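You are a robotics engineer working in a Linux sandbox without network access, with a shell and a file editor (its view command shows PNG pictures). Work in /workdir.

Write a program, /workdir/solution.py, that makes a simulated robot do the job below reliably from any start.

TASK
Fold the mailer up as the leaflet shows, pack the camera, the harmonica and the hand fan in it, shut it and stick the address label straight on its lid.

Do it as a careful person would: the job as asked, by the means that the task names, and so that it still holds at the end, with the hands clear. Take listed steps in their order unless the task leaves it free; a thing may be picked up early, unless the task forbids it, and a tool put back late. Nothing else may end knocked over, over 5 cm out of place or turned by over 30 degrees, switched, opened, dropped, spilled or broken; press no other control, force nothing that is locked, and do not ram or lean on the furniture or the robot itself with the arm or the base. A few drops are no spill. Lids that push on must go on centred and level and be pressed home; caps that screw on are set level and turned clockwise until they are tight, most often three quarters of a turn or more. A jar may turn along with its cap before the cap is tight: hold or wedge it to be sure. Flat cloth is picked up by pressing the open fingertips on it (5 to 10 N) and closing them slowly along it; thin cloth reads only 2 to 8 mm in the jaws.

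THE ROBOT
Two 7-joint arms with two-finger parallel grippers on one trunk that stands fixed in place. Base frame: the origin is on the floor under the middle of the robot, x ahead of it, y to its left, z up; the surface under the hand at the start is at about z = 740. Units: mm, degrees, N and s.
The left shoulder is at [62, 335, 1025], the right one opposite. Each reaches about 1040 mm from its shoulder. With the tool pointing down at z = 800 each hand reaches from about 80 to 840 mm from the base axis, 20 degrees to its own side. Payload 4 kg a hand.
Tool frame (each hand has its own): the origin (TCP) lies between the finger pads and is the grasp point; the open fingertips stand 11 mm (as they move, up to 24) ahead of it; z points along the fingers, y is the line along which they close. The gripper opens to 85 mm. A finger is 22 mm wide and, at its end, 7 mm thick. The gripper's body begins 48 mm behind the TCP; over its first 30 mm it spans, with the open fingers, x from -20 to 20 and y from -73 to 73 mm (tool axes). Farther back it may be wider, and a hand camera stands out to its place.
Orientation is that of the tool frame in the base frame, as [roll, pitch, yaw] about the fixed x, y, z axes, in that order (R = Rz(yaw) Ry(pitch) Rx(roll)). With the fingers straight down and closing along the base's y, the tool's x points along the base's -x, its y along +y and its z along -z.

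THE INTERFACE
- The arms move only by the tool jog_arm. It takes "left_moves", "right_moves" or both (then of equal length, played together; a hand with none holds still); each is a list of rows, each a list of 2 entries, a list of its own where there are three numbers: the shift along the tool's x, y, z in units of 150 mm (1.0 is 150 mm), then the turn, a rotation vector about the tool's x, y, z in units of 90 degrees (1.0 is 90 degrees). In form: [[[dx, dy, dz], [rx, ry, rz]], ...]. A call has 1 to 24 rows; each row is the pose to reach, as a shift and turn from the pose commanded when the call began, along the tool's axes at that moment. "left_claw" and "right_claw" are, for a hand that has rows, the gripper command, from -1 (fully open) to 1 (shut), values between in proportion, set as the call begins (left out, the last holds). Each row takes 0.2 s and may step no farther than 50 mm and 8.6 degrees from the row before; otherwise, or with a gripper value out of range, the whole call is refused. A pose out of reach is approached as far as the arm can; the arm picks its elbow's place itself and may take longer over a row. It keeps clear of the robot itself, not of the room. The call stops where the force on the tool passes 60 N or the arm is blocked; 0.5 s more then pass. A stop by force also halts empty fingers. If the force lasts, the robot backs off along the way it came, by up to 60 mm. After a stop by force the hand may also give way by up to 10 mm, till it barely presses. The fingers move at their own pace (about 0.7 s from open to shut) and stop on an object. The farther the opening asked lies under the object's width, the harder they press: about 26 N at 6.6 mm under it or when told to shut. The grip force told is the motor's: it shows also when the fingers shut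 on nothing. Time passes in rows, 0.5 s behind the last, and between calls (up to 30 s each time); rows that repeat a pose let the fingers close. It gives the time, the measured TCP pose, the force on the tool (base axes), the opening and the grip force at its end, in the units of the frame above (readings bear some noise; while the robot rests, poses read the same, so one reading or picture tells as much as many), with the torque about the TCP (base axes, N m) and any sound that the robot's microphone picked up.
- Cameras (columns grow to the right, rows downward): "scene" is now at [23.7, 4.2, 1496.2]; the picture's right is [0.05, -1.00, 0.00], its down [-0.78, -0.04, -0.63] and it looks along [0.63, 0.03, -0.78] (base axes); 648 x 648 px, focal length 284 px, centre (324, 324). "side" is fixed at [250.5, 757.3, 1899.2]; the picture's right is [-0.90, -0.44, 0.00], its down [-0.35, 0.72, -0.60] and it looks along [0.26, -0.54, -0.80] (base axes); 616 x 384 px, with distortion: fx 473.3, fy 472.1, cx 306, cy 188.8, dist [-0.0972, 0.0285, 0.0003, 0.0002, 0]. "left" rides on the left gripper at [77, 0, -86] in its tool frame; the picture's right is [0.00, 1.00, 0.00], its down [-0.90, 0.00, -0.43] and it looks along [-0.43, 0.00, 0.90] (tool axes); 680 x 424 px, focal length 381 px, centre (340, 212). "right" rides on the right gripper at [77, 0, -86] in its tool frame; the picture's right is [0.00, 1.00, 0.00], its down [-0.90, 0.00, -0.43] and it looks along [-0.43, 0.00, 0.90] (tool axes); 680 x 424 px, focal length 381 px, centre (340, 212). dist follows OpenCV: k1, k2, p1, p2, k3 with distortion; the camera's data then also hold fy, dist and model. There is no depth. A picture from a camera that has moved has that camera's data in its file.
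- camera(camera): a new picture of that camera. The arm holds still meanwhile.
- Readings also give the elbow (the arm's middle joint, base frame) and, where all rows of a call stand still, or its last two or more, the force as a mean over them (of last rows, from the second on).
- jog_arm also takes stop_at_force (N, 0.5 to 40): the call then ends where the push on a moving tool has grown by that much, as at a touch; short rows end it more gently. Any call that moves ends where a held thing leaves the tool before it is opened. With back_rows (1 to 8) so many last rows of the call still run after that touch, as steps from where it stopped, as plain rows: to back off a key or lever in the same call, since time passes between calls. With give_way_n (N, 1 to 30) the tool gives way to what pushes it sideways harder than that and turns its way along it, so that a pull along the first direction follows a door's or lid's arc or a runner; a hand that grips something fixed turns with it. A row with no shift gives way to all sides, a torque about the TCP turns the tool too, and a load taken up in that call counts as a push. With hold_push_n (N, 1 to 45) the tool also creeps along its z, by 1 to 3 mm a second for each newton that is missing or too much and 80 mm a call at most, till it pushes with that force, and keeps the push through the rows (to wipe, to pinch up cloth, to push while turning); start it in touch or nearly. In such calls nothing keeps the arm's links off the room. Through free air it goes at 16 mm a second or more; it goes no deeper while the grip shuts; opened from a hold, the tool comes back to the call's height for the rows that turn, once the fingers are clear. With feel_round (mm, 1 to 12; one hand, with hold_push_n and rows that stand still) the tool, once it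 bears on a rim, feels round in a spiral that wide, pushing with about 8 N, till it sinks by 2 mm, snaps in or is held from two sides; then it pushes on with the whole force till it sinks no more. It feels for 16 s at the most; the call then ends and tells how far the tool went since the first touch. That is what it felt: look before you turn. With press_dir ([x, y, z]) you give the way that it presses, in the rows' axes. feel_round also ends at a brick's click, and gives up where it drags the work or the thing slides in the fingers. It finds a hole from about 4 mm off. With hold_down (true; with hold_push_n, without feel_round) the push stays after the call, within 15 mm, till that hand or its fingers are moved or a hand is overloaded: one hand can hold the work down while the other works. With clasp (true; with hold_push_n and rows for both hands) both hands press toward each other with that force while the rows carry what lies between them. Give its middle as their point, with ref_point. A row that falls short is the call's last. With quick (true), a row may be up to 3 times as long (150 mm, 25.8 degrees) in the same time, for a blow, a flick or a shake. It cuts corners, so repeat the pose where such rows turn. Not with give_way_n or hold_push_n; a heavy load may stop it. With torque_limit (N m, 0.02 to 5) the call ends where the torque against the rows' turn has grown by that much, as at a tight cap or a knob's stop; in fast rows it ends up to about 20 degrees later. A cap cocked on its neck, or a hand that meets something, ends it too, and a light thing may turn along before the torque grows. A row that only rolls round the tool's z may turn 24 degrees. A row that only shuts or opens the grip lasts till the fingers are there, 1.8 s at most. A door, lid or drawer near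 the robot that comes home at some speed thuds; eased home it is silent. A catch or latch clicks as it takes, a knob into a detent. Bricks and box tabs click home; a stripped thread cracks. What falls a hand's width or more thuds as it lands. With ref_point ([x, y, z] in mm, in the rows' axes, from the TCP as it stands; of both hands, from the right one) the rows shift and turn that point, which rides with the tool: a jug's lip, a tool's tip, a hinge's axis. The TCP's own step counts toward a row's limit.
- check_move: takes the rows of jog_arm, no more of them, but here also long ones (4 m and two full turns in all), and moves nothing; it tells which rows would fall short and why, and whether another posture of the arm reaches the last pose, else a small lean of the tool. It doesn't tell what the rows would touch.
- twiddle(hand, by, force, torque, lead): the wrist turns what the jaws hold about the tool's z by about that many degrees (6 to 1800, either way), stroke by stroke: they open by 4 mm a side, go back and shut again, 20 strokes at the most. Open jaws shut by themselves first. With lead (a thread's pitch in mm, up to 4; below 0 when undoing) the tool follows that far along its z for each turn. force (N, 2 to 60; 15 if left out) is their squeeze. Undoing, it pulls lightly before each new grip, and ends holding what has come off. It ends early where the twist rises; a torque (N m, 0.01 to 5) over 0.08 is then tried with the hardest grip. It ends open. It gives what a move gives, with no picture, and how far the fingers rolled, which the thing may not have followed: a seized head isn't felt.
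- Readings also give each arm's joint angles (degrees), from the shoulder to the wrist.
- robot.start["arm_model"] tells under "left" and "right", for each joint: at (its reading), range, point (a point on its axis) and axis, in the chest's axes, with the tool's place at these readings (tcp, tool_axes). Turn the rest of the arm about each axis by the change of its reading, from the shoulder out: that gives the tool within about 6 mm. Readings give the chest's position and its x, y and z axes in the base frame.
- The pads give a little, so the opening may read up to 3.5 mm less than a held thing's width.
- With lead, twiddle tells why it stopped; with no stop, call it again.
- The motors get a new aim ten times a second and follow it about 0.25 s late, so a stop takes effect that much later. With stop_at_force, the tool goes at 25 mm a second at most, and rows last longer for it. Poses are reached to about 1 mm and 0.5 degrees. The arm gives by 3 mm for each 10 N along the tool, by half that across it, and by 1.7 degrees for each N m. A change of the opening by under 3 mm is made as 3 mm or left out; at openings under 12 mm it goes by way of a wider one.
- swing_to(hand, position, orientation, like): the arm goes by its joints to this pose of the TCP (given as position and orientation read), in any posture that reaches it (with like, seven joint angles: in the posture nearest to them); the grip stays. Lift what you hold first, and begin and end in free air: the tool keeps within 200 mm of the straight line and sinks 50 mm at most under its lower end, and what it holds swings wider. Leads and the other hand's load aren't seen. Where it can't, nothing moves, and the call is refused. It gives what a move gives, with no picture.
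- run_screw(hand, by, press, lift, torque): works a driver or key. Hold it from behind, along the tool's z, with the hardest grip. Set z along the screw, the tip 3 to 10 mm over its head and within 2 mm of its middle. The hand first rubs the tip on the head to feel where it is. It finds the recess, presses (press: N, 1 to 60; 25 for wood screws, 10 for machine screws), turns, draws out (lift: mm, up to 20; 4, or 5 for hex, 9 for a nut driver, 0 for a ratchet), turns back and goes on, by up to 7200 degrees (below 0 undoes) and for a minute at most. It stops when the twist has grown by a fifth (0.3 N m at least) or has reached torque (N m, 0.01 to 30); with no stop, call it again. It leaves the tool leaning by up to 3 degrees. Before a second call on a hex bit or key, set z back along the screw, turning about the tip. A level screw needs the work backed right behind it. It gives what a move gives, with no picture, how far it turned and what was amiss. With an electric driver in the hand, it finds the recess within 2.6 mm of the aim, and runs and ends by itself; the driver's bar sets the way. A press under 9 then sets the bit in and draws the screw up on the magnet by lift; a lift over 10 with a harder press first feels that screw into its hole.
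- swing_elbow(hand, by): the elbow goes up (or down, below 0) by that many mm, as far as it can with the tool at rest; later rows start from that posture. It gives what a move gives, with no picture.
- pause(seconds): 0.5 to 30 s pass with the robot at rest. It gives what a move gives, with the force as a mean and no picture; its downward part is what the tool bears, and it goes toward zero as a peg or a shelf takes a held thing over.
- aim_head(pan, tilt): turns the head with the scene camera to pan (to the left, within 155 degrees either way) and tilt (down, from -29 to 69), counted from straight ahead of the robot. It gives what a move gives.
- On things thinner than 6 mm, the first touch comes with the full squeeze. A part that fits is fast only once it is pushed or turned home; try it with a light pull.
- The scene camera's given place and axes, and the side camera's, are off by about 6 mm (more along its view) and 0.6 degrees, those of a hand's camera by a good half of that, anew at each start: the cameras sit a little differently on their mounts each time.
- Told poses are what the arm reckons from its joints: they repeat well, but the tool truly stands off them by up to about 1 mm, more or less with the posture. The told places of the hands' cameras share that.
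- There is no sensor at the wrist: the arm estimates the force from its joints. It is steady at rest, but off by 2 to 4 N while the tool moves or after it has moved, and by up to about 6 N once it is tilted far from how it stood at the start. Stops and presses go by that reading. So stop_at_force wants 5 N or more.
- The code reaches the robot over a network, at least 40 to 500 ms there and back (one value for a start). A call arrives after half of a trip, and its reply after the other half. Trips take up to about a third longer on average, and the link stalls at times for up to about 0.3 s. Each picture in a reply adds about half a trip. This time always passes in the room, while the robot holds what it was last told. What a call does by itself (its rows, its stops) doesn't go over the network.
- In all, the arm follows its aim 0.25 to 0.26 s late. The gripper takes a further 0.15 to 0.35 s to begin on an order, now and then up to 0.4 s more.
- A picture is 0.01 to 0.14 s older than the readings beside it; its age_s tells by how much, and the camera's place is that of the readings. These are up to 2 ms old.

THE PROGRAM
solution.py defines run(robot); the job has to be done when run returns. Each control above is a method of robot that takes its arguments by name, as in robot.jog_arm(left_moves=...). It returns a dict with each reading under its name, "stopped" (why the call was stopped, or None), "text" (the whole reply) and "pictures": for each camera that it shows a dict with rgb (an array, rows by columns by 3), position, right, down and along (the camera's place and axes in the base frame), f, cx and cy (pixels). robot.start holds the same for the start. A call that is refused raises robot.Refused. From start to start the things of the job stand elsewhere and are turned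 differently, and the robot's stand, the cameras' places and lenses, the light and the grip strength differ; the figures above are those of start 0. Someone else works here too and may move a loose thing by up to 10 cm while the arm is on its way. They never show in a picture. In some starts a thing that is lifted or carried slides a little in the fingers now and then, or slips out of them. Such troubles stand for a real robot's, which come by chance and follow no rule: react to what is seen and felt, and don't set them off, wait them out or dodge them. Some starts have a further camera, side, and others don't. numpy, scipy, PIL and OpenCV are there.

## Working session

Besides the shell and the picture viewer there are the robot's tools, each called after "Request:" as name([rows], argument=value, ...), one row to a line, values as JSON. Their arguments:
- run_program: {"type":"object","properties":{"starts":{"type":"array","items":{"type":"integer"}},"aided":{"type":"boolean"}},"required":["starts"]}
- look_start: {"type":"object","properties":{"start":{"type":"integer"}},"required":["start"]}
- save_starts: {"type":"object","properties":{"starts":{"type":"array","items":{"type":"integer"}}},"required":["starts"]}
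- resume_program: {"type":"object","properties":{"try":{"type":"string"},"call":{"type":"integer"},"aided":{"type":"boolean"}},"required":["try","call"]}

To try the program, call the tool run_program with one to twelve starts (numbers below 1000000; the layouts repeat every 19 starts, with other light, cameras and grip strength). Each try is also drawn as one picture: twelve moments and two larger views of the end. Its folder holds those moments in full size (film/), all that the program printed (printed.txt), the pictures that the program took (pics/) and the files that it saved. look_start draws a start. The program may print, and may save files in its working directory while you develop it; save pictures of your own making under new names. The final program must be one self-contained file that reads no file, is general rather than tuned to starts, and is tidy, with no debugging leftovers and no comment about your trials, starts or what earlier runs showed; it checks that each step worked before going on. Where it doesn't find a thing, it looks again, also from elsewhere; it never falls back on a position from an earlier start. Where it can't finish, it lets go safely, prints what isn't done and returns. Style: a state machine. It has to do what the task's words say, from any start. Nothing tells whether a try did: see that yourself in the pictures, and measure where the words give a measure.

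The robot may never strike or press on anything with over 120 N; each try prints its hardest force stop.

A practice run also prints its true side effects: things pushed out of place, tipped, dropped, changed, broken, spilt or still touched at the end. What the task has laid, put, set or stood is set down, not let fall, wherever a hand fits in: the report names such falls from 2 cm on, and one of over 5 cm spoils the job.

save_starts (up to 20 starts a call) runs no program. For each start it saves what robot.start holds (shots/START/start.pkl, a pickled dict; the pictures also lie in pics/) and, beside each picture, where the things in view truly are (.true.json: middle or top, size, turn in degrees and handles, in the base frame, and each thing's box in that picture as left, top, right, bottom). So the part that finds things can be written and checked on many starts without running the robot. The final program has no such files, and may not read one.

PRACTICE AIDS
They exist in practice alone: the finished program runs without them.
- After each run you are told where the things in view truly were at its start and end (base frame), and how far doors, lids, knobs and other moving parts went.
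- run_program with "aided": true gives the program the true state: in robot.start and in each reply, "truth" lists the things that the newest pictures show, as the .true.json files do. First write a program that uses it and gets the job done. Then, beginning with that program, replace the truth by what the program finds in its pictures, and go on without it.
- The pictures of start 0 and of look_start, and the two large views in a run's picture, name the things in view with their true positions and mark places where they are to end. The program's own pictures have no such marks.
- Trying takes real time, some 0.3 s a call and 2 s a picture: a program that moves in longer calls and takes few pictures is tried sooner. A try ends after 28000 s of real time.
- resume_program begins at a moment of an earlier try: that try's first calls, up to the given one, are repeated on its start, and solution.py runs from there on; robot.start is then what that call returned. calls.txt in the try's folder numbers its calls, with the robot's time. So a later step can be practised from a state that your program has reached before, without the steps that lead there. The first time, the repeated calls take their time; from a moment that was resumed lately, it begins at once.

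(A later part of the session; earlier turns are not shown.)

Request:
run_program(starts=[2,7,10,16], aided=true)

```text
start 2: the program ran to its end; ended at 544 s after 254 calls; force stops 0; side effects: none; picture: runs/071_start2/film.png
truly, at the start (base frame, mm): mailer middle [373.0, -15.0, 741.0], turned -89.0 degrees; camera middle [422.0, -415.0, 750.0], turned -77.0 degrees; mailer inside top [377.0, -15.0, 743.0], turned -89.0 degrees; harmonica middle [704.0, -291.0, 749.0], turned 48.0 degrees; hand fan middle [559.0, -345.0, 748.0], turned -129.0 degrees; address label middle [595.0, 304.0, 815.0], turned -86.0 degrees; mailer left lid wing middle [566.0, 107.0, 741.0], turned to 0.0 degrees (shut 90.0, open 0.0); mailer left back ear middle [467.0, 116.0, 741.0], turned to 0.0 degrees (shut 90.0, open 0.0); mailer lid middle [568.0, -11.0, 741.0], turned to -0.0 degrees (shut 90.0, open 0.0); mailer back wall middle [471.0, -13.0, 741.0], turned to -0.0 degrees (shut 90.0, open 0.0); mailer left outer wall middle [370.0, 123.0, 741.0], turned to 0.0 degrees (shut 90.0, open 0.0); label feeder middle [633.0, 306.0, 777.0], turned -86.0 degrees; mailer left wall top middle [369.0, 161.0, 741.0], turned to 0.0 degrees (shut 90.0, open 0.0); mailer left inner wall middle [368.0, 198.0, 741.0], turned to 0.0 degrees (shut 90.0, open 0.0); mailer tuck flap middle [661.0, -9.0, 741.0], turned to -0.0 degrees (shut 90.0, open 0.0); mailer right inner wall middle [377.0, -228.0, 741.0], turned to 0.0 degrees (shut 90.0, open 0.0)
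truly, at the end (base frame, mm): mailer middle [463.0, 10.0, 741.0], turned -91.0 degrees; camera middle [461.0, 35.0, 753.0], turned 0.0 degrees; mailer inside top [467.0, 10.0, 743.0], turned -91.0 degrees; harmonica middle [657.0, -281.0, 749.0], turned 70.0 degrees; hand fan middle [559.0, -266.0, 748.0], turned -127.0 degrees; address label middle [595.0, 304.0, 815.0], turned -86.0 degrees; mailer right lid wing middle [538.0, -109.0, 873.0], turned to 6.7 degrees (shut 90.0, open 0.0); mailer right back ear middle [497.0, -91.0, 775.0], turned to 89.6 degrees (shut 90.0, open 0.0); mailer left lid wing middle [543.0, 127.0, 872.0], turned to -0.1 degrees (shut 90.0, open 0.0); mailer right wall top middle [462.0, -91.0, 810.0], turned to 93.1 degrees (shut 90.0, open 0.0); mailer right outer wall middle [462.0, -94.0, 776.0], turned to 89.6 degrees (shut 90.0, open 0.0); mailer right inner wall middle [462.0, -87.0, 776.0], turned to 86.3 degrees (shut 90.0, open 0.0); mailer right front ear middle [427.0, -90.0, 775.0], turned to 89.6 degrees (shut 90.0, open 0.0); mailer tuck flap middle [564.0, 9.0, 962.0], turned to -0.2 degrees (shut 90.0, open 0.0); mailer left wall top middle [463.0, 110.0, 811.0], turned to 89.9 degrees (shut 90.0, open 0.0); mailer lid middle [542.0, 9.0, 871.0], turned to -12.7 degrees (shut 90.0, open 0.0)
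truly, parts that move: mailer left lid wing turns from 90 (shut) to 0 (open) degrees: 0 at the start, -0.2 to 1.1 on the way, -0.1 at the end; mailer left back ear turns from 90 (shut) to 0 (open) degrees: 0 at the start, -3.5 to 90 on the way, 89.6 at the end; mailer lid turns from 90 (shut) to 0 (open) degrees: -0 at the start, -16.5 to 5.7 on the way, -12.7 at the end; mailer back wall turns from 90 (shut) to 0 (open) degrees: -0 at the start, -0 to 91.1 on the way, 89.3 at the end; mailer left outer wall turns from 90 (shut) to 0 (open) degrees: 0 at the start, 0 to 90.4 on the way, 89.6 at the end; mailer left wall top turns from 90 (shut) to 0 (open) degrees: 0 at the start, -1.3 to 98.2 on the way, 89.9 at the end; mailer left inner wall turns from 90 (shut) to 0 (open) degrees: 0 at the start, 0 to 109.2 on the way, 89.5 at the end; mailer tuck flap turns from 90 (shut) to 0 (open) degrees: -0 at the start, -0.4 to -0 on the way, -0.2 at the end
  TROUBLE #254 stopped in row 7 (right hand): the held thing left the tool; the commanded pose is now the measured one
Stopped because stopped in row 7 (right hand): the held thing left the tool; the commanded pose is now the measured one. Not done:
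FAILS ['pack the harmonica: stopped in row 7 (right hand): the held thing left the tool; the comma']

start 7: the program ran to its end; ended at 679 s after 364 calls; force stops 0; side effects: none; picture: runs/071_start7/film.png
truly, at the start (base frame, mm): mailer middle [448.0, 117.0, 741.0], turned -150.0 degrees; camera middle [310.0, -281.0, 750.0], turned 32.0 degrees; mailer inside top [450.0, 113.0, 743.0], turned -150.0 degrees; harmonica middle [423.0, -309.0, 749.0], turned -123.0 degrees; hand fan middle [588.0, -410.0, 748.0], turned 93.0 degrees; address label middle [444.0, 424.0, 815.0], turned -84.0 degrees; mailer left outer wall middle [567.0, 186.0, 741.0], turned to 0.0 degrees (shut 90.0, open 0.0); mailer left front ear middle [511.0, 265.0, 741.0], turned to -0.0 degrees (shut 90.0, open 0.0); mailer left wall top middle [600.0, 205.0, 741.0], turned to 0.0 degrees (shut 90.0, open 0.0); mailer front wall middle [399.0, 201.0, 741.0], turned to 0.0 degrees (shut 90.0, open 0.0); mailer left inner wall middle [632.0, 223.0, 741.0], turned to 0.0 degrees (shut 90.0, open 0.0); mailer left back ear middle [608.0, 97.0, 741.0], turned to 0.0 degrees (shut 90.0, open 0.0); mailer right lid wing middle [444.0, -112.0, 741.0], turned to 0.0 degrees (shut 90.0, open 0.0); mailer tuck flap middle [593.0, -133.0, 741.0], turned to -0.0 degrees (shut 90.0, open 0.0); mailer back wall middle [497.0, 31.0, 741.0], turned to -0.0 degrees (shut 90.0, open 0.0); mailer lid middle [546.0, -53.0, 741.0], turned to -0.0 degrees (shut 90.0, open 0.0)
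truly, at the end (base frame, mm): mailer middle [461.0, 9.0, 741.0], turned -88.0 degrees; camera middle [456.0, 35.0, 753.0], turned 2.0 degrees; mailer inside top [465.0, 9.0, 743.0], turned -88.0 degrees; harmonica middle [463.0, -24.0, 752.0], turned 2.0 degrees; hand fan middle [450.0, 10.0, 771.0], turned 92.0 degrees; address label middle [450.0, 423.0, 816.0], turned -84.0 degrees; mailer lid middle [462.0, 9.0, 810.0], turned to 89.4 degrees (shut 90.0, open 0.0); mailer left wall top middle [459.0, 109.0, 811.0], turned to 88.6 degrees (shut 90.0, open 0.0); mailer left lid wing middle [459.0, 99.0, 784.0], turned to 93.7 degrees (shut 90.0, open 0.0); mailer left inner wall middle [459.0, 105.0, 777.0], turned to 90.8 degrees (shut 90.0, open 0.0); mailer left outer wall middle [459.0, 113.0, 776.0], turned to 89.6 degrees (shut 90.0, open 0.0); mailer left back ear middle [493.0, 110.0, 774.0], turned to 89.6 degrees (shut 90.0, open 0.0); mailer left front ear middle [423.0, 108.0, 775.0], turned to 89.6 degrees (shut 90.0, open 0.0); mailer back wall middle [525.0, 11.0, 776.0], turned to 91.1 degrees (shut 90.0, open 0.0); mailer tuck flap middle [400.0, 7.0, 778.0], turned to 90.3 degrees (shut 90.0, open 0.0); mailer front wall middle [397.0, 7.0, 776.0], turned to 89.2 degrees (shut 90.0, open 0.0)
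truly, parts that move: mailer left outer wall turns from 90 (shut) to 0 (open) degrees: 0 at the start, 0 to 90.4 on the way, 89.6 at the end; mailer left front ear turns from 90 (shut) to 0 (open) degrees: -0 at the start, -78.4 to 168.5 on the way, 89.6 at the end; mailer left wall top turns from 90 (shut) to 0 (open) degrees: 0 at the start, -1.2 to 98.2 on the way, 88.6 at the end; mailer front wall turns from 90 (shut) to 0 (open) degrees: 0 at the start, 0 to 161.3 on the way, 89.2 at the end; mailer left inner wall turns from 90 (shut) to 0 (open) degrees: 0 at the start, 0 to 106.3 on the way, 90.8 at the end; mailer left back ear turns from 90 (shut) to 0 (open) degrees: 0 at the start, -2.7 to 90 on the way, 89.6 at the end; mailer right lid wing turns from 90 (shut) to 0 (open) degrees: 0 at the start, 0 to 166.2 on the way, 94.6 at the end; mailer tuck flap turns from 90 (shut) to 0 (open) degrees: -0 at the start, -0.6 to 113.3 on the way, 90.3 at the end
  TROUBLE #364 the label is not in the fingers
Stopped because the label is not in the fingers. Not done: peel the label, stick the label on.
FAILS ['peel the label: the label is not in the fingers']

start 10: the program ran to its end; ended at 705 s after 337 calls; force stops 0; side effects: none; picture: runs/071_start10/film.png
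truly, at the start (base frame, mm): mailer middle [477.0, 24.0, 741.0], turned -111.0 degrees; camera middle [802.0, -273.0, 750.0], turned -94.0 degrees; mailer inside top [481.0, 23.0, 743.0], turned -111.0 degrees; harmonica middle [650.0, -218.0, 749.0], turned -143.0 degrees; hand fan middle [525.0, -373.0, 748.0], turned 104.0 degrees; address label middle [414.0, 405.0, 815.0], turned -68.0 degrees; mailer left outer wall middle [525.0, 154.0, 741.0], turned to 0.0 degrees (shut 90.0, open 0.0); mailer left wall top middle [539.0, 189.0, 741.0], turned to 0.0 degrees (shut 90.0, open 0.0); mailer left inner wall middle [552.0, 224.0, 741.0], turned to 0.0 degrees (shut 90.0, open 0.0); mailer left back ear middle [613.0, 111.0, 741.0], turned to 0.0 degrees (shut 90.0, open 0.0); mailer left front ear middle [431.0, 179.0, 741.0], turned to -0.0 degrees (shut 90.0, open 0.0); mailer back wall middle [569.0, -10.0, 741.0], turned to -0.0 degrees (shut 90.0, open 0.0); mailer front wall middle [385.0, 59.0, 741.0], turned to 0.0 degrees (shut 90.0, open 0.0); mailer left lid wing middle [702.0, 66.0, 741.0], turned to 0.0 degrees (shut 90.0, open 0.0); mailer right inner wall middle [402.0, -175.0, 741.0], turned to 0.0 degrees (shut 90.0, open 0.0); mailer right wall top middle [415.0, -140.0, 741.0], turned to 0.0 degrees (shut 90.0, open 0.0)
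truly, at the end (base frame, mm): mailer middle [471.0, 6.0, 741.0], turned -90.0 degrees; camera middle [467.0, 33.0, 753.0], turned 1.0 degrees; mailer inside top [475.0, 6.0, 743.0], turned -90.0 degrees; harmonica middle [472.0, -27.0, 752.0], turned 179.0 degrees; hand fan middle [459.0, 6.0, 771.0], turned 91.0 degrees; address label middle [414.0, 405.0, 815.0], turned -68.0 degrees; mailer tuck flap middle [529.0, 5.0, 959.0], turned to 44.2 degrees (shut 90.0, open 0.0); mailer right lid wing middle [515.0, -84.0, 876.0], turned to 94.9 degrees (shut 90.0, open 0.0); mailer lid middle [541.0, 5.0, 873.0], turned to -7.1 degrees (shut 90.0, open 0.0); mailer right wall top middle [471.0, -95.0, 810.0], turned to 91.8 degrees (shut 90.0, open 0.0); mailer left lid wing middle [516.0, 95.0, 876.0], turned to 95.0 degrees (shut 90.0, open 0.0); mailer right inner wall middle [471.0, -91.0, 776.0], turned to 87.6 degrees (shut 90.0, open 0.0); mailer right outer wall middle [471.0, -98.0, 776.0], turned to 89.6 degrees (shut 90.0, open 0.0); mailer right front ear middle [435.0, -94.0, 775.0], turned to 89.6 degrees (shut 90.0, open 0.0); mailer front wall middle [407.0, 6.0, 776.0], turned to 89.5 degrees (shut 90.0, open 0.0); mailer left wall top middle [472.0, 106.0, 811.0], turned to 89.3 degrees (shut 90.0, open 0.0)
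truly, parts that move: mailer left outer wall turns from 90 (shut) to 0 (open) degrees: 0 at the start, 0 to 90.4 on the way, 89.6 at the end; mailer left wall top turns from 90 (shut) to 0 (open) degrees: 0 at the start, -1.1 to 98.5 on the way, 89.3 at the end; mailer left inner wall turns from 90 (shut) to 0 (open) degrees: 0 at the start, 0 to 109.6 on the way, 90.1 at the end; mailer left back ear turns from 90 (shut) to 0 (open) degrees: 0 at the start, -2.5 to 90 on the way, 89.6 at the end; mailer left front ear turns from 90 (shut) to 0 (open) degrees: -0 at the start, -78 to 169.2 on the way, 89.6 at the end; mailer back wall turns from 90 (shut) to 0 (open) degrees: -0 at the start, -0 to 91.1 on the way, 90.7 at the end; mailer front wall turns from 90 (shut) to 0 (open) degrees: 0 at the start, 0 to 161.2 on the way, 89.5 at the end; mailer left lid wing turns from 90 (shut) to 0 (open) degrees: 0 at the start, 0 to 168.2 on the way, 95 at the end
  TROUBLE #337 a hand could not reach its pose
Stopped because a hand could not reach its pose. Not done: fold the tuck flap, shut the lid, peel the label, stick the label on.
FAILS ['fold the tuck flap: a hand could not reach its pose']

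start 16: the program ran to its end; ended at 711 s after 375 calls; force stops 0; side effects: none; picture: runs/071_start16/film.png
truly, at the start (base frame, mm): mailer middle [558.0, -21.0, 741.0], turned -81.0 degrees; camera middle [472.0, -376.0, 750.0], turned -57.0 degrees; mailer inside top [561.0, -21.0, 743.0], turned -81.0 degrees; harmonica middle [590.0, -376.0, 749.0], turned 67.0 degrees; hand fan middle [703.0, -282.0, 748.0], turned 92.0 degrees; address label middle [529.0, 433.0, 815.0], turned -70.0 degrees; mailer right front ear middle [481.0, -163.0, 741.0], turned to -0.0 degrees (shut 90.0, open 0.0); mailer left front ear middle [442.0, 91.0, 741.0], turned to -0.0 degrees (shut 90.0, open 0.0); mailer right inner wall middle [590.0, -232.0, 741.0], turned to 0.0 degrees (shut 90.0, open 0.0); mailer right wall top middle [584.0, -195.0, 741.0], turned to 0.0 degrees (shut 90.0, open 0.0); mailer left outer wall middle [537.0, 115.0, 741.0], turned to 0.0 degrees (shut 90.0, open 0.0); mailer front wall middle [460.0, -36.0, 741.0], turned to 0.0 degrees (shut 90.0, open 0.0); mailer right outer wall middle [578.0, -158.0, 741.0], turned to 0.0 degrees (shut 90.0, open 0.0); mailer left wall top middle [531.0, 153.0, 741.0], turned to 0.0 degrees (shut 90.0, open 0.0); mailer left inner wall middle [525.0, 189.0, 741.0], turned to 0.0 degrees (shut 90.0, open 0.0); mailer left back ear middle [634.0, 121.0, 741.0], turned to 0.0 degrees (shut 90.0, open 0.0)
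truly, at the end (base frame, mm): mailer middle [479.0, 4.0, 741.0], turned -92.0 degrees; camera middle [472.0, 33.0, 753.0], turned -1.0 degrees; mailer inside top [483.0, 4.0, 743.0], turned -92.0 degrees; harmonica middle [475.0, -28.0, 752.0], turned 178.0 degrees; hand fan middle [463.0, 8.0, 771.0], turned 89.0 degrees; address label middle [477.0, 8.0, 810.0], turned -99.0 degrees; mailer right wall top middle [476.0, -96.0, 810.0], turned to 92.9 degrees (shut 90.0, open 0.0); mailer left wall top middle [481.0, 104.0, 811.0], turned to 89.5 degrees (shut 90.0, open 0.0); mailer right outer wall middle [476.0, -99.0, 776.0], turned to 89.6 degrees (shut 90.0, open 0.0); mailer right lid wing middle [477.0, -86.0, 782.0], turned to 93.8 degrees (shut 90.0, open 0.0); mailer left outer wall middle [482.0, 108.0, 776.0], turned to 89.6 degrees (shut 90.0, open 0.0); mailer left lid wing middle [482.0, 95.0, 782.0], turned to 92.9 degrees (shut 90.0, open 0.0); mailer left front ear middle [446.0, 105.0, 775.0], turned to 89.6 degrees (shut 90.0, open 0.0); mailer right front ear middle [440.0, -95.0, 775.0], turned to 89.6 degrees (shut 90.0, open 0.0); mailer right inner wall middle [476.0, -92.0, 776.0], turned to 86.5 degrees (shut 90.0, open 0.0); mailer left inner wall middle [481.0, 101.0, 777.0], turned to 89.9 degrees (shut 90.0, open 0.0)
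truly, parts that move: mailer right front ear turns from 90 (shut) to 0 (open) degrees: -0 at the start, -78 to 168.9 on the way, 89.6 at the end; mailer left front ear turns from 90 (shut) to 0 (open) degrees: -0 at the start, -78 to 168.3 on the way, 89.6 at the end; mailer right inner wall turns from 90 (shut) to 0 (open) degrees: 0 at the start, 0 to 101.5 on the way, 86.5 at the end; mailer right wall top turns from 90 (shut) to 0 (open) degrees: 0 at the start, 0 to 99.4 on the way, 92.9 at the end; mailer left outer wall turns from 90 (shut) to 0 (open) degrees: 0 at the start, 0 to 90.4 on the way, 89.6 at the end; mailer front wall turns from 90 (shut) to 0 (open) degrees: 0 at the start, 0 to 161.2 on the way, 89.4 at the end; mailer right outer wall turns from 90 (shut) to 0 (open) degrees: 0 at the start, 0 to 90.4 on the way, 89.6 at the end; mailer left wall top turns from 90 (shut) to 0 (open) degrees: 0 at the start, -1.2 to 98.3 on the way, 89.5 at the end
  TROUBLE #375 the label is not straight
Stopped because the label is not straight. Not done: stick the label on.
FAILS ['stick the label on: the label is not straight']
```

```bash
cd /workdir; for s in 2 7 10 16; do echo "== $s"; cat runs/071_start$s/out.txt | cut -c1-150 | awk '{printf "%s | ", $0} END{print ""}' | sed 's/  */ /g' | cut -c1-2600; done
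```

```text
== 2
find the things #0 t0 | make room #11 t24 | raise the front wall #11 t24 | #32 [397 -9 0.3] err -0 1 0 | raise the back wall #33 t76 | #43 [391 -7 1.2] err -6 2 0 front=68(62) back=24(14) lid=-0(6) Rwing=-0(23) | #50 [390 -6 3.9] err -7 1 -0 front=68 back=41 Rwing=-0(9) | #59 [397 -4 4.3] err 1 1 0 front=62 back=73 Rwing=2(10) | set the front wall upright #59 t132 | #63 [396 -4 4.2] err 0 1 0 front=61 back=73 | #76 [395 -3 4.3] err 0 1 0 back=72 LfE=-42 RfE=-42 Rwing=6(10) | fold the right ears in #76 t178 | #92 [396 -4 4.6] err 0 0 1 back=66(63) LfE=-42 RfE=90(96) RbE=66 Rwing=6 | fold the left ears in #92 t217 | #98 [396 -3 4.6] err 0 1 1 back=65 LfE=-42 RfE=90(96) RbE=67 Rwing=7 | #114 [397 -2 4.7] err -0 1 -0 back=63 LfE=90(96) RfE=90(96) LbE=71 RbE=67 Rwing=7 | raise the left wall #114 t263 | #125 [397 -2 4.7] err -0 1 -0 back=64 LfE=90(96) RfE=90(96) LbE=71 RbE=67 Rwing=8 Louter=44 | raise the right wall #125 t286 | #131 [397 -2 4.9] err 0 1 -0 back=63 LfE=90(96) RfE=90(96) LbE=70 RbE=67 Rwing=8 Louter=44 | #146 [397 -2 5.4] err 0 1 0 back=65 LfE=90(96) RfE=90(96) LbE=70 RbE=67 Rwing=9 Louter=43 Router=45 | lock the left wall #146 t327 | #159 [393 -3 5.3] err -1 1 0 lid=-5 RfE=90(96) LbE=70 RbE=67(86) Rwing=7(2) Louter=39 Router=40(34) Rtop=-2(1) Rinner=-2(1) | #180 [386 -4 5.9] err -1 0 -0 lid=-6 RfE=90(96) LbE=71 RbE=67(84) Rwing=6(2) Router=39(34) Rtop=-3(1) Rinner=-3(1) | lock the right wall #180 t400 | #190 [386 -4 6.2] err 0 -0 0 lid=-14 RfE=90(96) RbE=67 Rwing=7 Router=37 Ltop=90(80) Linner=90(99) | #210 [386 -4 6.5] err -1 0 0 lid=-13 RbE=68 Rwing=7 Ltop=90(80) Linner=90(99) | press the walls home #210 t464 | #217 [462 10 -0.4] err -1 0 -0 lid=-14 Rwing=7 Ltop=90(80) Rtop=90(81) Rinner=90(98) | #231 [463 10 -0.4] err -0 0 1 lid=-14 Rwing=6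 Rtop=90(93) Rinner=90(86) | pack the camera #231 t496 | #247 [462 10 -0.4] err -1 0 1 lid=-14 Rwing=6 Rtop=90(93) Rinner=90(86) | pack the harmonica #247 t527 | TROUBLE #254 stopped in row 7 (right hand): the held thing left the tool; the commanded pose is now the measured one | Stopped because stopped in row 7 (right hand): the held thing left the tool; the commanded pose is now the measured one. Not done: pack the harmonica, | 
== 7
find the things #0 t0 | make room #15 t27 | raise the front wall #15 t27 | #37 [439 2 0.5] err -0 1 0 | raise the back wall #38 t79 | #48 [438 5 1.4] err -2 2 0 front=68(62) back=54(13) lid=-0(5) Rwing=-0(20) | #55 [438 6 4.2] err -2 1 0 front=68 back=45(38) Rwing=-0(8) | #64 [439 7 4.3] err 0 1 0 front=62 back=72 Rwing=3(8) | set the front wall upright #64 t129 | #68 [438 6 4.3] err -1 0 0 front=62 back=71 | #81 [439 7 4.3] err -0 0 0 back=71 LfE=-41 RfE=-41 Rwing=6 | fold the right ears in #81 t169 | #97 [439 7 4.9] err -0 0 -0 back=65 LfE=-41 RfE=90(95) RbE=69 Rwing=6 | fold the left ears in #97 t202 | #103 [439 8 4.8] err -0 1 -0 back=64 LfE=-41 RfE=90(95) RbE=68 Rwing=6 | #119 [439 8 5.0] err 0 0 -0 back=61 LfE=90(94) RfE=90(95) LbE=69 RbE=68 Rwing=6 | raise the left wall #119 t242 | #130 [439 8 4.9] err 0 -1 -0 back=61 LfE=90(94) RfE=90(95) LbE=69 RbE=68 Rwing=6 Louter=44 | raise the right wall #130 t264 | #136 [439 9 5.2] err 0 1 0 back=61 LfE=90(94) RfE=90(95) LbE=69 RbE=67 Rwing=7 Louter=43 | #151 [439 9 5.7] err -1 0 1 back=62 LfE=90(94) RfE=90(95) LbE=69 RbE=67 Rwing=7 Louter=42 Router=44 | lock the left wall #151 t298 | #167 [436 10 5.0] err -1 2 -0 RfE=90(95) LbE=69 RbE=67(77) Rwing=5(2) Louter=31 Router=41(23) Ltop=-5 Linner=-5 | #188 [427 9 5.8] err -1 -0 -0 back=85 RfE=90(95) LbE=69 RbE=68(80) Rwing=4 Router=37(30) Rtop=-3(1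) Rinner=-3(1) | lock the right wall #188 t366 | #198 [428 10 6.0] err -1 -0 0 lid=-13 RfE=90(95) RbE=68 Rwing=5 Router=33 Ltop=90(80) Rtop=-5 Linner=90(99) Rinner=-4 | #219 [428 10 6.1] err -0 0 0 lid=-12 RbE=68 Rwing=5 Ltop=90(80) Linner=90(99) | press the walls home #219 t426 | #226 [462 10 0.1] err -0 0 0 lid=-12 Rwing=5 Ltop=90(80) Rtop=90(82) Linner=90(99) Rinner=90(98) | #239 [462 10 0.0] err -0 0 0 lid=-12 Rwing=5 | pack the camera #239 t452 | #255 [462 10 0.0] err -0 0 0 lid=-12 Rwing=6 | pack the harmonica #255 t477 | #271 [462 10 0.1] err -0 0 0 lid=-12 Rwing=6 | pack the hand fan #271 t504 | #287 [462 10 0.0] err -0 0 0 lid=-12 Rwing=6 | fold the right wing #287 t529 | #303 [462 10 0.2] err -0 0 0 Rwing=95 | fold the left wing #303 t557 | #309 [461 10 0.3] err -1 0 0 lid=-7 Rwing=95 | #325 [459 10 1.0] err -1 1 -0 Rwing=95 | fold the tuck flap #325 t593 | #332 [467 10 1.4] err -0 1 0 lid=-7 flap=45 Rwing=95 | shut the lid #332 t607 | #352 [461 9 1.9] err 0 0 -0 lid=85 Rwing=95 | peel the label #352 t647 | TROUBLE #364 the label is not in the fingers | Stopped because the label is not in the fingers. Not done: peel the label, stick the label on. | 
== 10
find the things #0 t0 | make room #13 t27 | raise the front wall #13 t27 | #35 [457 2 0.0] err -0 1 0 front=85(89) | raise the back wall #36 t81 | #46 [456 4 0.9] err -1 1 -0 front=68(62) back=19(14) lid=-0(5) Rwing=-0(20) | #53 [457 6 3.4] err -1 1 0 front=68 back=45(38) Rwing=-0(8) | #62 [458 7 3.5] err 0 1 0 front=62 back=73 Rwing=3(8) | set the front wall upright #62 t136 | #66 [457 6 3.4] err -1 0 0 front=63 back=73 | #79 [457 7 3.5] err 0 0 -1 back=72 LfE=-41 RfE=-41 Rwing=6 | fold the right ears in #79 t180 | #95 [457 6 3.3] err 0 -0 0 back=66 LfE=-41 RfE=90(95) RbE=67 Rwing=7 | fold the left ears in #95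 t218 | #101 [457 6 3.4] err 0 0 0 back=65 LfE=-41 RfE=90(95) RbE=67 Rwing=7 | #117 [457 7 3.4] err -1 1 0 back=63 LfE=90(96) RfE=90(95) LbE=70 RbE=67 Rwing=7 | raise the left wall #117 t264 | #128 [457 7 3.2] err 0 1 0 back=63 LfE=90(96) RfE=90(95) LbE=70 RbE=67 Rwing=7 Louter=44 | raise the right wall #128 t287 | #134 [458 7 3.2] err 0 1 0 back=63 LfE=90(96) RfE=90(95) LbE=70 RbE=67 Rwing=7 Louter=43 | #149 [458 6 3.2] err 0 0 0 back=64 LfE=90(95) RfE=90(95) LbE=70 RbE=67 Rwing=8 Louter=44 Router=45 | lock the left wall #149 t327 | #165 [455 7 2.6] err -0 1 -0 lid=-5 RfE=90(95) LbE=70 RbE=67(86) Rwing=6(3) Louter=39 Router=41(36) Rtop=-2(1) Rinner=-2(1) | #190 [443 6 3.5] err 3 -1 0 lid=-5(-0) RfE=90(95) LbE=71 RbE=68(79) Rwing=4 Router=40(34) Rtop=-3(1) Rinner=-3(1) | lock the right wall #190 t419 | #200 [445 7 3.8] err 1 1 -0 lid=-14 RfE=90(95) RbE=68 Rwing=5 Router=35 Ltop=90(81) Rtop=-4 Linner=90(98) | #222 [443 10 3.5] err 1 4 0 lid=-12 RbE=68 Rwing=5 Router=85 Ltop=90(81) Linner=90(98) Rinner=90(99) | press the walls home #222 t487 | #229 [462 7 -0.4] err -0 0 -0 lid=-11 Rwing=5 Ltop=90(82) Rtop=90(81) Rinner=90(99) | #242 [462 7 -0.3] err -0 1 -0 lid=-11 Rwing=5 | pack the camera #242 t517 | #258 [462 7 -0.3] err -0 0 -0 lid=-11 Rwing=5 | pack the harmonica #258 t550 | #276 [462 7 -0.3] err -0 -0 -0 lid=-11 Rwing=5 | pack the hand fan #276 t585 | #292 [462 7 -0.4] err -0 0 -0 lid=-11 Rwing=5 | fold the right wing #292 t616 | #308 [461 7 -0.7] err 1 1 0 | fold the left wing #308 t647 | #314 [460 7 -0.6] err 0 1 0 lid=-6 | #330 [459 7 -0.2] err 0 1 -0 Lwing=95 | fold the tuck flap #330 t687 | TROUBLE #337 a hand could not reach its pose | Stopped because a hand could not reach its pose. Not done: fold the tuck flap, shut the lid, peel the label, stick the label on.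 | 
== 16
find the things #0 t0 | make room #11 t22 | raise the front wall #11 t22 | #32 [456 1 0.1] err -1 1 0 front=85(89) | raise the back wall #33 t70 | #43 [456 4 1.0] err -3 2 0 front=68(62) back=18(14) lid=-0(5) Rwing=-0(20) | #50 [457 6 3.9] err -2 1 -0 front=68 back=42(38) Rwing=-0(8) | #59 [458 6 4.2] err -0 1 0 front=62 back=72 Rwing=3(8) | set the front wall upright #59 t122 | #63 [456 6 3.9] err -2 1 -0 front=63 back=71 | #76 [456 6 4.2] err -1 1 0 back=71 LfE=-40 RfE=-40 Rwing=6 | fold the right ears in #76 t162 | #92 [456 4 4.2] err 0 -1 0 back=63(60) lid=-3(0) LfE=-40 RfE=90(95) RbE=68 Rwing=6 | fold the left ears in #92 t197 | #98 [456 6 4.2] err -0 1 0 back=61 LfE=-40 RfE=90(95) RbE=68 Rwing=6 | #114 [456 6 4.2] err -0 1 0 back=62 LfE=90(94) RfE=90(94) LbE=71 RbE=68 Rwing=7 | raise the left wall #114 t237 | #125 [455 7 4.3] err -1 2 0 back=63 LfE=90(94) RfE=90(94) LbE=71 RbE=68 Rwing=7 Louter=43 | raise the right wall #125 t258 | #131 [455 6 4.3] err -1 1 0 back=63 LfE=90(94) RfE=90(94) LbE=71 RbE=68 Rwing=7 Louter=43 | #146 [455 6 4.5] err -1 1 0 back=64 LfE=90(94) RfE=90(94) LbE=71 RbE=69 Rwing=8 Louter=43 Router=44 | lock the left wall #146 t294 | #161 [449 5 5.1] err -1 2 0 RfE=90(94) LbE=71 RbE=69(82) Rwing=6(2) Louter=34 Router=37(28) Ltop=-4 Rtop=-3(1) Linner=-4 Rinner=-3(1) | #181 [443 5 5.2] err 2 -0 0 RfE=90(94) LbE=72 RbE=69(84) Rwing=6(2) Router=37(31) Rtop=-3(1) Rinner=-3(1) | lock the right wall #181 t357 | #191 [445 6 5.5] err 2 1 1 lid=-16 RfE=90(94) RbE=69 Rwing=6 Router=36 Ltop=90(80) Linner=90(99) | #212 [444 9 6.0] err 1 5 0 lid=-14 RbE=69 Rwing=6 Router=85 Ltop=90(80) Linner=90(99) Rinner=90(98) | press the walls home #212 t416 | #219 [460 7 -1.4] err -1 1 -0 lid=-13 Rwing=5 Ltop=90(81) Rtop=90(81) Rinner=90(98) | #232 [460 7 -1.4]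 err -1 2 -0 lid=-13 Rwing=4 Rtop=90(93) | pack the camera #232 t443 | #248 [460 6 -1.4] err -1 1 -0 lid=-13 Rwing=4 Rtop=90(93) | pack the harmonica #248 t468 | #264 [460 7 -1.4] err -1 2 -0 lid=-13 Rwing=4 Rtop=90(93) Rinner=90(86) | pack the hand fan #264 t495 | #280 [460 6 -1.4] err -1 1 -0 lid=-13 Rwing=4 Rtop=90(93) | fold the right wing #280 t523 | #296 [459 6 -1.6] err -0 1 0 | fold the left wing #296 t551 | #302 [459 6 -1.6] err -0 1 0 lid=-7 | #318 [458 6 -1.3] err -1 1 -0 Rinner=90(86) | fold the tuck flap #318 t586 | #325 [486 5 -1.2] err -1 1 -0 lid=-5 flap=39 Rinner=90(86) | shut the lid #325 t601 | #342 [478 6 -1.6] err -1 2 0 lid=112 Rinner=90(86) | peel the label #342 t634 | stick the label on #353 t664 | #372 [478 6 -1.6] err -1 2 0 lid=86 Rinner=90(86) | TROUBLE #375 the label is 
```

```bash
cd /workdir && python3 dev/lg.py 071_start2 243 254 harmonica,"hand fan"; echo; python3 dev/lg.py 071_start7 350 364 "address label","label feeder"; echo; python3 dev/lg.py 071_start10 328 337 lid,flap; echo;  python3 dev/lg.py 071_start16 340 375 "address label"
```

```text
243 jog R(-42 -250 110) w63.2 f(1 1 1) M(0 -0 1 -1) harmonica(244 -299 9 48) hand fan(99 -276 8 -127) 
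244 jog R(-24 -215 300) w0.0 f(2 -1 2) M(0 -0 1 -1) harmonica(244 -299 9 48) hand fan(99 -276 8 -127) 
248 jog R(267 -268 136) w85.3 f(-1 1 1) M(1 -0 1 -1) harmonica(244 -299 9 48) hand fan(99 -275 8 -127) 
250 jog R(244 -299 41) w64.0 f(-1 -1 1) M(1 -0 1 -1) harmonica(244 -299 9 48) hand fan(99 -275 8 -127) 
251 jog R(244 -298 9) w64.0 f(-0 -0 3) M(1 -0 1 -1) harmonica(244 -299 9 48) hand fan(99 -275 8 -127) 
252 jog R(244 -298 4) w28.1 f(0 -0 3) M(1 -0 1 -1) harmonica(244 -299 9 48) hand fan(99 -275 8 -127) 
253 jog R(244 -298 53) w28.1 f(-1 -0 -2) M(1 -0 1 -1) harmonica(244 -299 59 48) hand fan(99 -275 8 -127) 
254 jog R(159 -284 72) w0.0 f(0 -1 1) M(1 -0 1 -1) harmonica(197 -290 9 70) hand fan(99 -275 8 -127) stopped in row 7 (right hand): the held thing left the tool; the commanded pose is now the measured one

353 jog L(-68 409 185) w84.8 f(0 -1 2) M(-0 -0 1 0) address label(-4 415 75 -86) label feeder(34 418 37 -86) 
355 jog L(-57 489 76) w22.4 f(0 1 0) M(-0 -0 1 0) address label(-4 415 75 -86) label feeder(34 418 37 -86) 
356 jog L(-43 435 75) w22.4 f(3 1 1) M(-0 -0 1 0) address label(-4 415 75 -86) label feeder(34 418 37 -86) 
357 jog L(-43 436 76) w0.4 f(3 1 2) M(-0 -0 1 0) address label(-4 415 75 -86) label feeder(34 418 37 -86) 
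358 jog L(-20 437 97) w0.4 f(1 0 4) M(-0 -0 1 0) address label(-2 415 90 -86) label feeder(34 418 37 -86) 
359 jog L(1 439 125) w0.0 f(1 0 2) M(-0 -0 1 0) address label(2 414 76 -86) label feeder(34 418 37 -86) stopped in row 15 (left hand): the held thing left the tool; the commanded pose is now the measured one
360 jog L(9 440 127) w0.0 f(-0 1 0) M(-0 -0 1 0) address label(2 414 76 -86) label feeder(34 418 37 -86) 
361 jog L(9 440 197) w0.0 f(0 0 -0) M(-0 -0 1 0) address label(2 414 76 -86) label feeder(34 418 37 -86) 
362 jog L(9 24 200) w0.0 f(-1 -0 0) M(-0 -0 1 0) address label(2 414 76 -86) 

328 jog L(-27 215 300) w0.0 f(2 1 0) M(-1 -1 1 1) flap=2 lid=-3 
331 jog R(64 -35 221) w3.2 f(3 1 4) M(12 -1 1 0) flap=46 lid=-6 
332 jog R(63 -36 222) w40.0 f(1 -0 -0) M(12 -1 1 0) flap=44 lid=-7 
333 jog R(21 -64 268) w40.0 f(2 -1 1) M(12 -1 1 0) flap=44 lid=-7 
334 jog R(19 -71 283) w0.0 f(3 -0 -2) M(12 -1 1 0) flap=44 lid=-7  right hand out of reach, approached as far as the arm can: row 2 (row 2: joint 7 at its end (1 is at the shoulder); short by 5.0 mm and 2.0 degrees)
335 jog R(20 -73 283) w0.0 f(3 1 -1) M(12 -1 1 0) flap=44 lid=-7  right hand out of reach, approached as far as the arm can: row 1 (row 1: joint 7 at its end (1 is at the shoulder); short by 16.0 mm and 7.0 degrees)
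336 jog M(12 -1 1 0) flap=44 lid=-7  right hand out of reach, approached as far as the arm can: row 1 (row 1: joint 7 at its end (1 is at the shoulder); short by 17.0 mm and 8.0 degrees)
337 jog M(12 -1 1 0) flap=44 lid=-7  right hand out of reach, approached as far as the arm can: row 1 (row 1: joint 7 at its end (1 is at the shoulder); short by 17.0 mm and 8.0 degrees)

343 jog L(-20 403 185) w85.3 f(0 0 1) M(1 -2 1 -0) address label(39 429 75 -68) 
345 jog L(-35 484 76) w22.0 f(-2 -6 1) M(1 -2 1 -0) address label(39 429 75 -68) 
346 jog L(-6 437 76) w22.0 f(-3 -5 0) M(1 -2 1 -0) address label(39 429 75 -68) 
347 jog L(-6 437 76) w0.4 f(-3 -5 0) M(1 -2 1 -0) address label(39 429 76 -68) 
348 jog L(16 446 99) w0.4 f(0 -5 5) M(1 -2 1 -0) address label(44 429 90 -68) 
349 jog L(42 457 127) w0.4 f(-2 -5 0) M(1 -2 1 -0) address label(69 437 104 -71) 
350 jog L(42 457 197) w0.4 f(-3 -5 -1) M(1 -2 1 -0) address label(53 430 161 -68) 
351 jog L(10 23 199) w0.4 f(-2 -5 -1) M(1 -2 1 -0) address label(10 -5 163 -90) 
354 jog L(-4 22 168) w0.4 f(-2 -5 0) M(1 -2 1 -0) address label(18 -0 134 -96) 
355 pau M(1 -2 1 -0) address label(18 -0 134 -96) 
356 jog L(-24 22 124) w0.4 f(-3 -5 -0) M(1 -2 1 -0) address label(6 -1 99 -92) 
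357 jog R(40 -4 117) w0.0 f(1 -1 -1) M(1 -2 1 -0) address label(6 -0 99 -91) 
358 jog R(40 -5 91) w0.0 f(1 -0 2) M(1 -2 1 -0) address label(6 -1 99 -91) 
359 jog L(-24 22 123) w12.0 f(-3 -5 -0) M(1 -2 1 -0) address label(3 -1 97 -92) 
360 jog R(40 -5 74) w0.0 f(0 -2 1) M(1 -2 1 -0) address label(0 1 87 -97) 
361 jog L(-39 79 136) w12.0 f(-3 -6 -1) M(1 -2 1 -0) address label(-1 2 71 -97) 
362 jog L(-32 214 300) w0.0 f(-1 -4 -0) M(1 -2 1 -0) address label(-1 2 71 -97) 
363 jog R(39 -5 102) w0.0 f(1 -1 0) M(1 -2 1 -0) address label(-1 2 71 -97) 
364 jog R(32 -40 85) w0.0 f(-1 -1 0) M(1 -2 1 -0) address label(-1 2 70 -97) 
365 jog L(-32 214 300) w0.0 f(-1 -5 -0) R(10 -40 85) w0.0 f(1 0 -0) M(1 -2 1 -0) address label(-1 2 70 -97) 
366 jog L(-32 214 300) w0.0 f(-1 -4 -1) R(-10 -40 84) w0.0 f(1 0 1) M(1 -2 1 -0) address label(-1 2 70 -97) 
367 jog R(-31 -40 84) w0.0 f(0 -0 0) M(1 -2 1 -0) address label(-1 2 70 -97) 
368 jog R(-31 -40 145) w0.0 f(0 -1 -1) M(1 -2 1 -0) address label(-1 2 70 -97) 
369 jog L(-32 214 300) w0.0 f(-1 -4 -3) R(-19 -215 301) w0.0 f(1 -2 0) M(1 -2 1 -0) address label(-1 2 70 -97) 
```

```bash
cd /workdir && for r in 067 068 069 070; do echo == $r; n=$(grep -a "stick the label" runs/${r}_start18/out.txt | head -1 | sed 's/.*#\([0-9]*\).*/\1/'); python3 dev/lg.py ${r} $((n+1)) $((n+10)) "address label" | sed 's/M([^)]*)//; s/address label/lab/'; done; ls runs/071_start7/film runs/071_start7/pics | tail -22
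```

```text
== 067
== 068
375 jog L(3 25 171) w0.4 f(-1 2 -0) lab(22 -0 138 -91) 
376 pau lab(22 -1 138 -91) 
377 jog L(-16 24 118) w0.4 f(-3 2 0) lab(13 -0 98 -87) 
378 jog L(-16 24 118) w0.4 f(-3 2 -2) R(31 -5 110) w0.0 f(-0 0 2) lab(13 -0 98 -87) 
379 jog R(30 -4 76) w0.0 f(-1 -2 7) lab(13 1 98 -94) 
380 jog L(-16 24 119) w20.0 f(-3 1 -1) R(31 -5 74) w0.0 f(-1 -1 5) lab(4 1 76 -93) 
381 jog L(-27 83 126) w20.0 f(-2 1 -1) lab(4 1 75 -93) 
382 jog L(-24 215 301) w0.0 f(-2 2 -1) lab(4 1 75 -93) 
383 jog R(31 -5 102) w0.0 f(-1 -0 0) lab(4 1 75 -93) 
384 jog L(-24 215 301) w0.0 f(-1 1 -0) R(30 -41 84) w0.0 f(-0 1 2) lab(5 1 71 -93) 
== 069
375 jog L(4 24 171) w0.4 f(-1 2 -0) R(-20 -213 300) w0.0 f(1 -1 3) lab(22 -1 138 -91) 
376 pau lab(22 -1 138 -91) 
377 jog R(85 -90 150) w0.0 f(-1 -2 2) lab(22 -1 138 -91) 
378 jog L(4 24 146) w0.4 f(-3 2 0) lab(23 -1 112 -91) 
380 jog L(-8 24 139) w0.4 f(-2 3 0) lab(17 -1 108 -90) 
382 jog L(-12 24 132) w0.4 f(-2 1 2) lab(14 -1 105 -89) 
384 jog L(-16 24 125) w0.4 f(-3 2 1) lab(13 -1 101 -88) 
== 070
375 jog L(-1 25 167) w0.4 f(-1 3 -0) R(-20 -213 300) w0.0 f(1 -1 2) lab(20 -0 134 -96) 
376 pau lab(20 -1 134 -96) 
377 jog L(-22 24 122) w0.4 f(-2 2 0) lab(9 -1 99 -91) 
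378 jog R(40 -5 116) w0.0 f(-0 -2 1) lab(9 -1 99 -91) 
379 jog R(40 -5 91) w0.0 f(-1 -1 2) lab(9 -1 99 -91) 
380 jog L(-22 24 122) w12.0 f(-4 3 -0) lab(4 -2 98 -94) 
381 jog R(39 -5 74) w0.0 f(-1 -1 4) lab(3 -0 97 -92) 
382 jog L(-30 83 130) w12.0 f(-2 1 -0) lab(-2 1 72 -92) 
383 jog L(-24 215 300) w0.0 f(-2 -0 -2) lab(-2 1 72 -92) 
384 jog R(40 -5 102) w0.0 f(-0 -1 3) lab(-2 1 72 -92) 
358_scene.json
358_scene.png
359_left.json
359_left.png
364_scene.json
364_scene.png
365_left.json
365_left.png
366_right.json
366_right.png
385_scene.json
385_scene.png
386_left.json
386_left.png
387_right.json
387_right.png
389_left.json
389_left.png
398_right.json
398_right.png
399_scene.json
399_scene.pngbash: Stopped because the label is not in the fingers. Not done: peel the label, stick the label on, find the things, make room, raise the front wall, raise the back wall, set the front wall upright, fold the right ears in, fold the left ears in, raise the left wall, raise the right wall, lock the left wall, lock the right wall, press the walls home, pack the camera, pack the harmonica, pack the hand fan, fold the right wing, fold the left wing, fold the tuck flap, shut the lid.: arithmetic syntax error: invalid arithmetic operator (error token is ". Not done: peel the label, stick the label on, find the things, make room, raise the front wall, raise the back wall, set the front wall upright, fold the right ears in, fold the left ears in, raise the left wall, raise the right wall, lock the left wall, lock the right wall, press the walls home, pack the camera, pack the harmonica, pack the hand fan, fold the right wing, fold the left wing, fold the tuck flap, shut the lid.")
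```

```bash
cd /workdir && cat dev/mont.py; ls runs/071_start7/pics | grep png | tail -5; ls runs/071_start7/film; cat runs/071_start7/calls.txt | tail -14 | cut -c1-100
```

```text
import sys
from PIL import Image, ImageDraw
def mont(files,out,cols=2,scale=1.0,flip=False):
    ims=[Image.open(f).convert('RGB') for f in files]
    if flip: ims=[m.rotate(180) for m in ims]
    w=int(max(m.width for m in ims)*scale); h=int(max(m.height for m in ims)*scale)
    W=Image.new('RGB',(w*cols,h*((len(ims)+cols-1)//cols)))
    for i,(m,f) in enumerate(zip(ims,files)):
        m=m.resize((int(m.width*scale),int(m.height*scale)),Image.LANCZOS); ImageDraw.Draw(m).text((3,3),f.split('/')[-1],fill=(255,255,0))
        W.paste(m,((i%cols)*w,(i//cols)*h))
    W.save(out)
if __name__=='__main__':
    mont(sys.argv[5:],sys.argv[1],int(sys.argv[2]),float(sys.argv[3]),sys.argv[4]=='1')
386_left.png
387_right.png
389_left.png
398_right.png
399_scene.png
00_0s.png
01_49s.png
02_80s.png
03_125s.png
04_190s.png
05_264s.png
06_340s.png
07_436s.png
08_504s.png
09_557s.png
10_607s.png
11_679s.png
351 647.4 s camera
352 647.5 s camera
353 651.4 s jog_arm
354 651.5 s camera
355 656.4 s jog_arm
356 659.1 s jog_arm
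357 660.5 s jog_arm
358 664.5 s jog_arm
359 667.9 s jog_arm
360 669.2 s jog_arm
361 674.6 s jog_arm
362 678.6 s jog_arm
363 678.7 s camera
364 678.8 s camera
```

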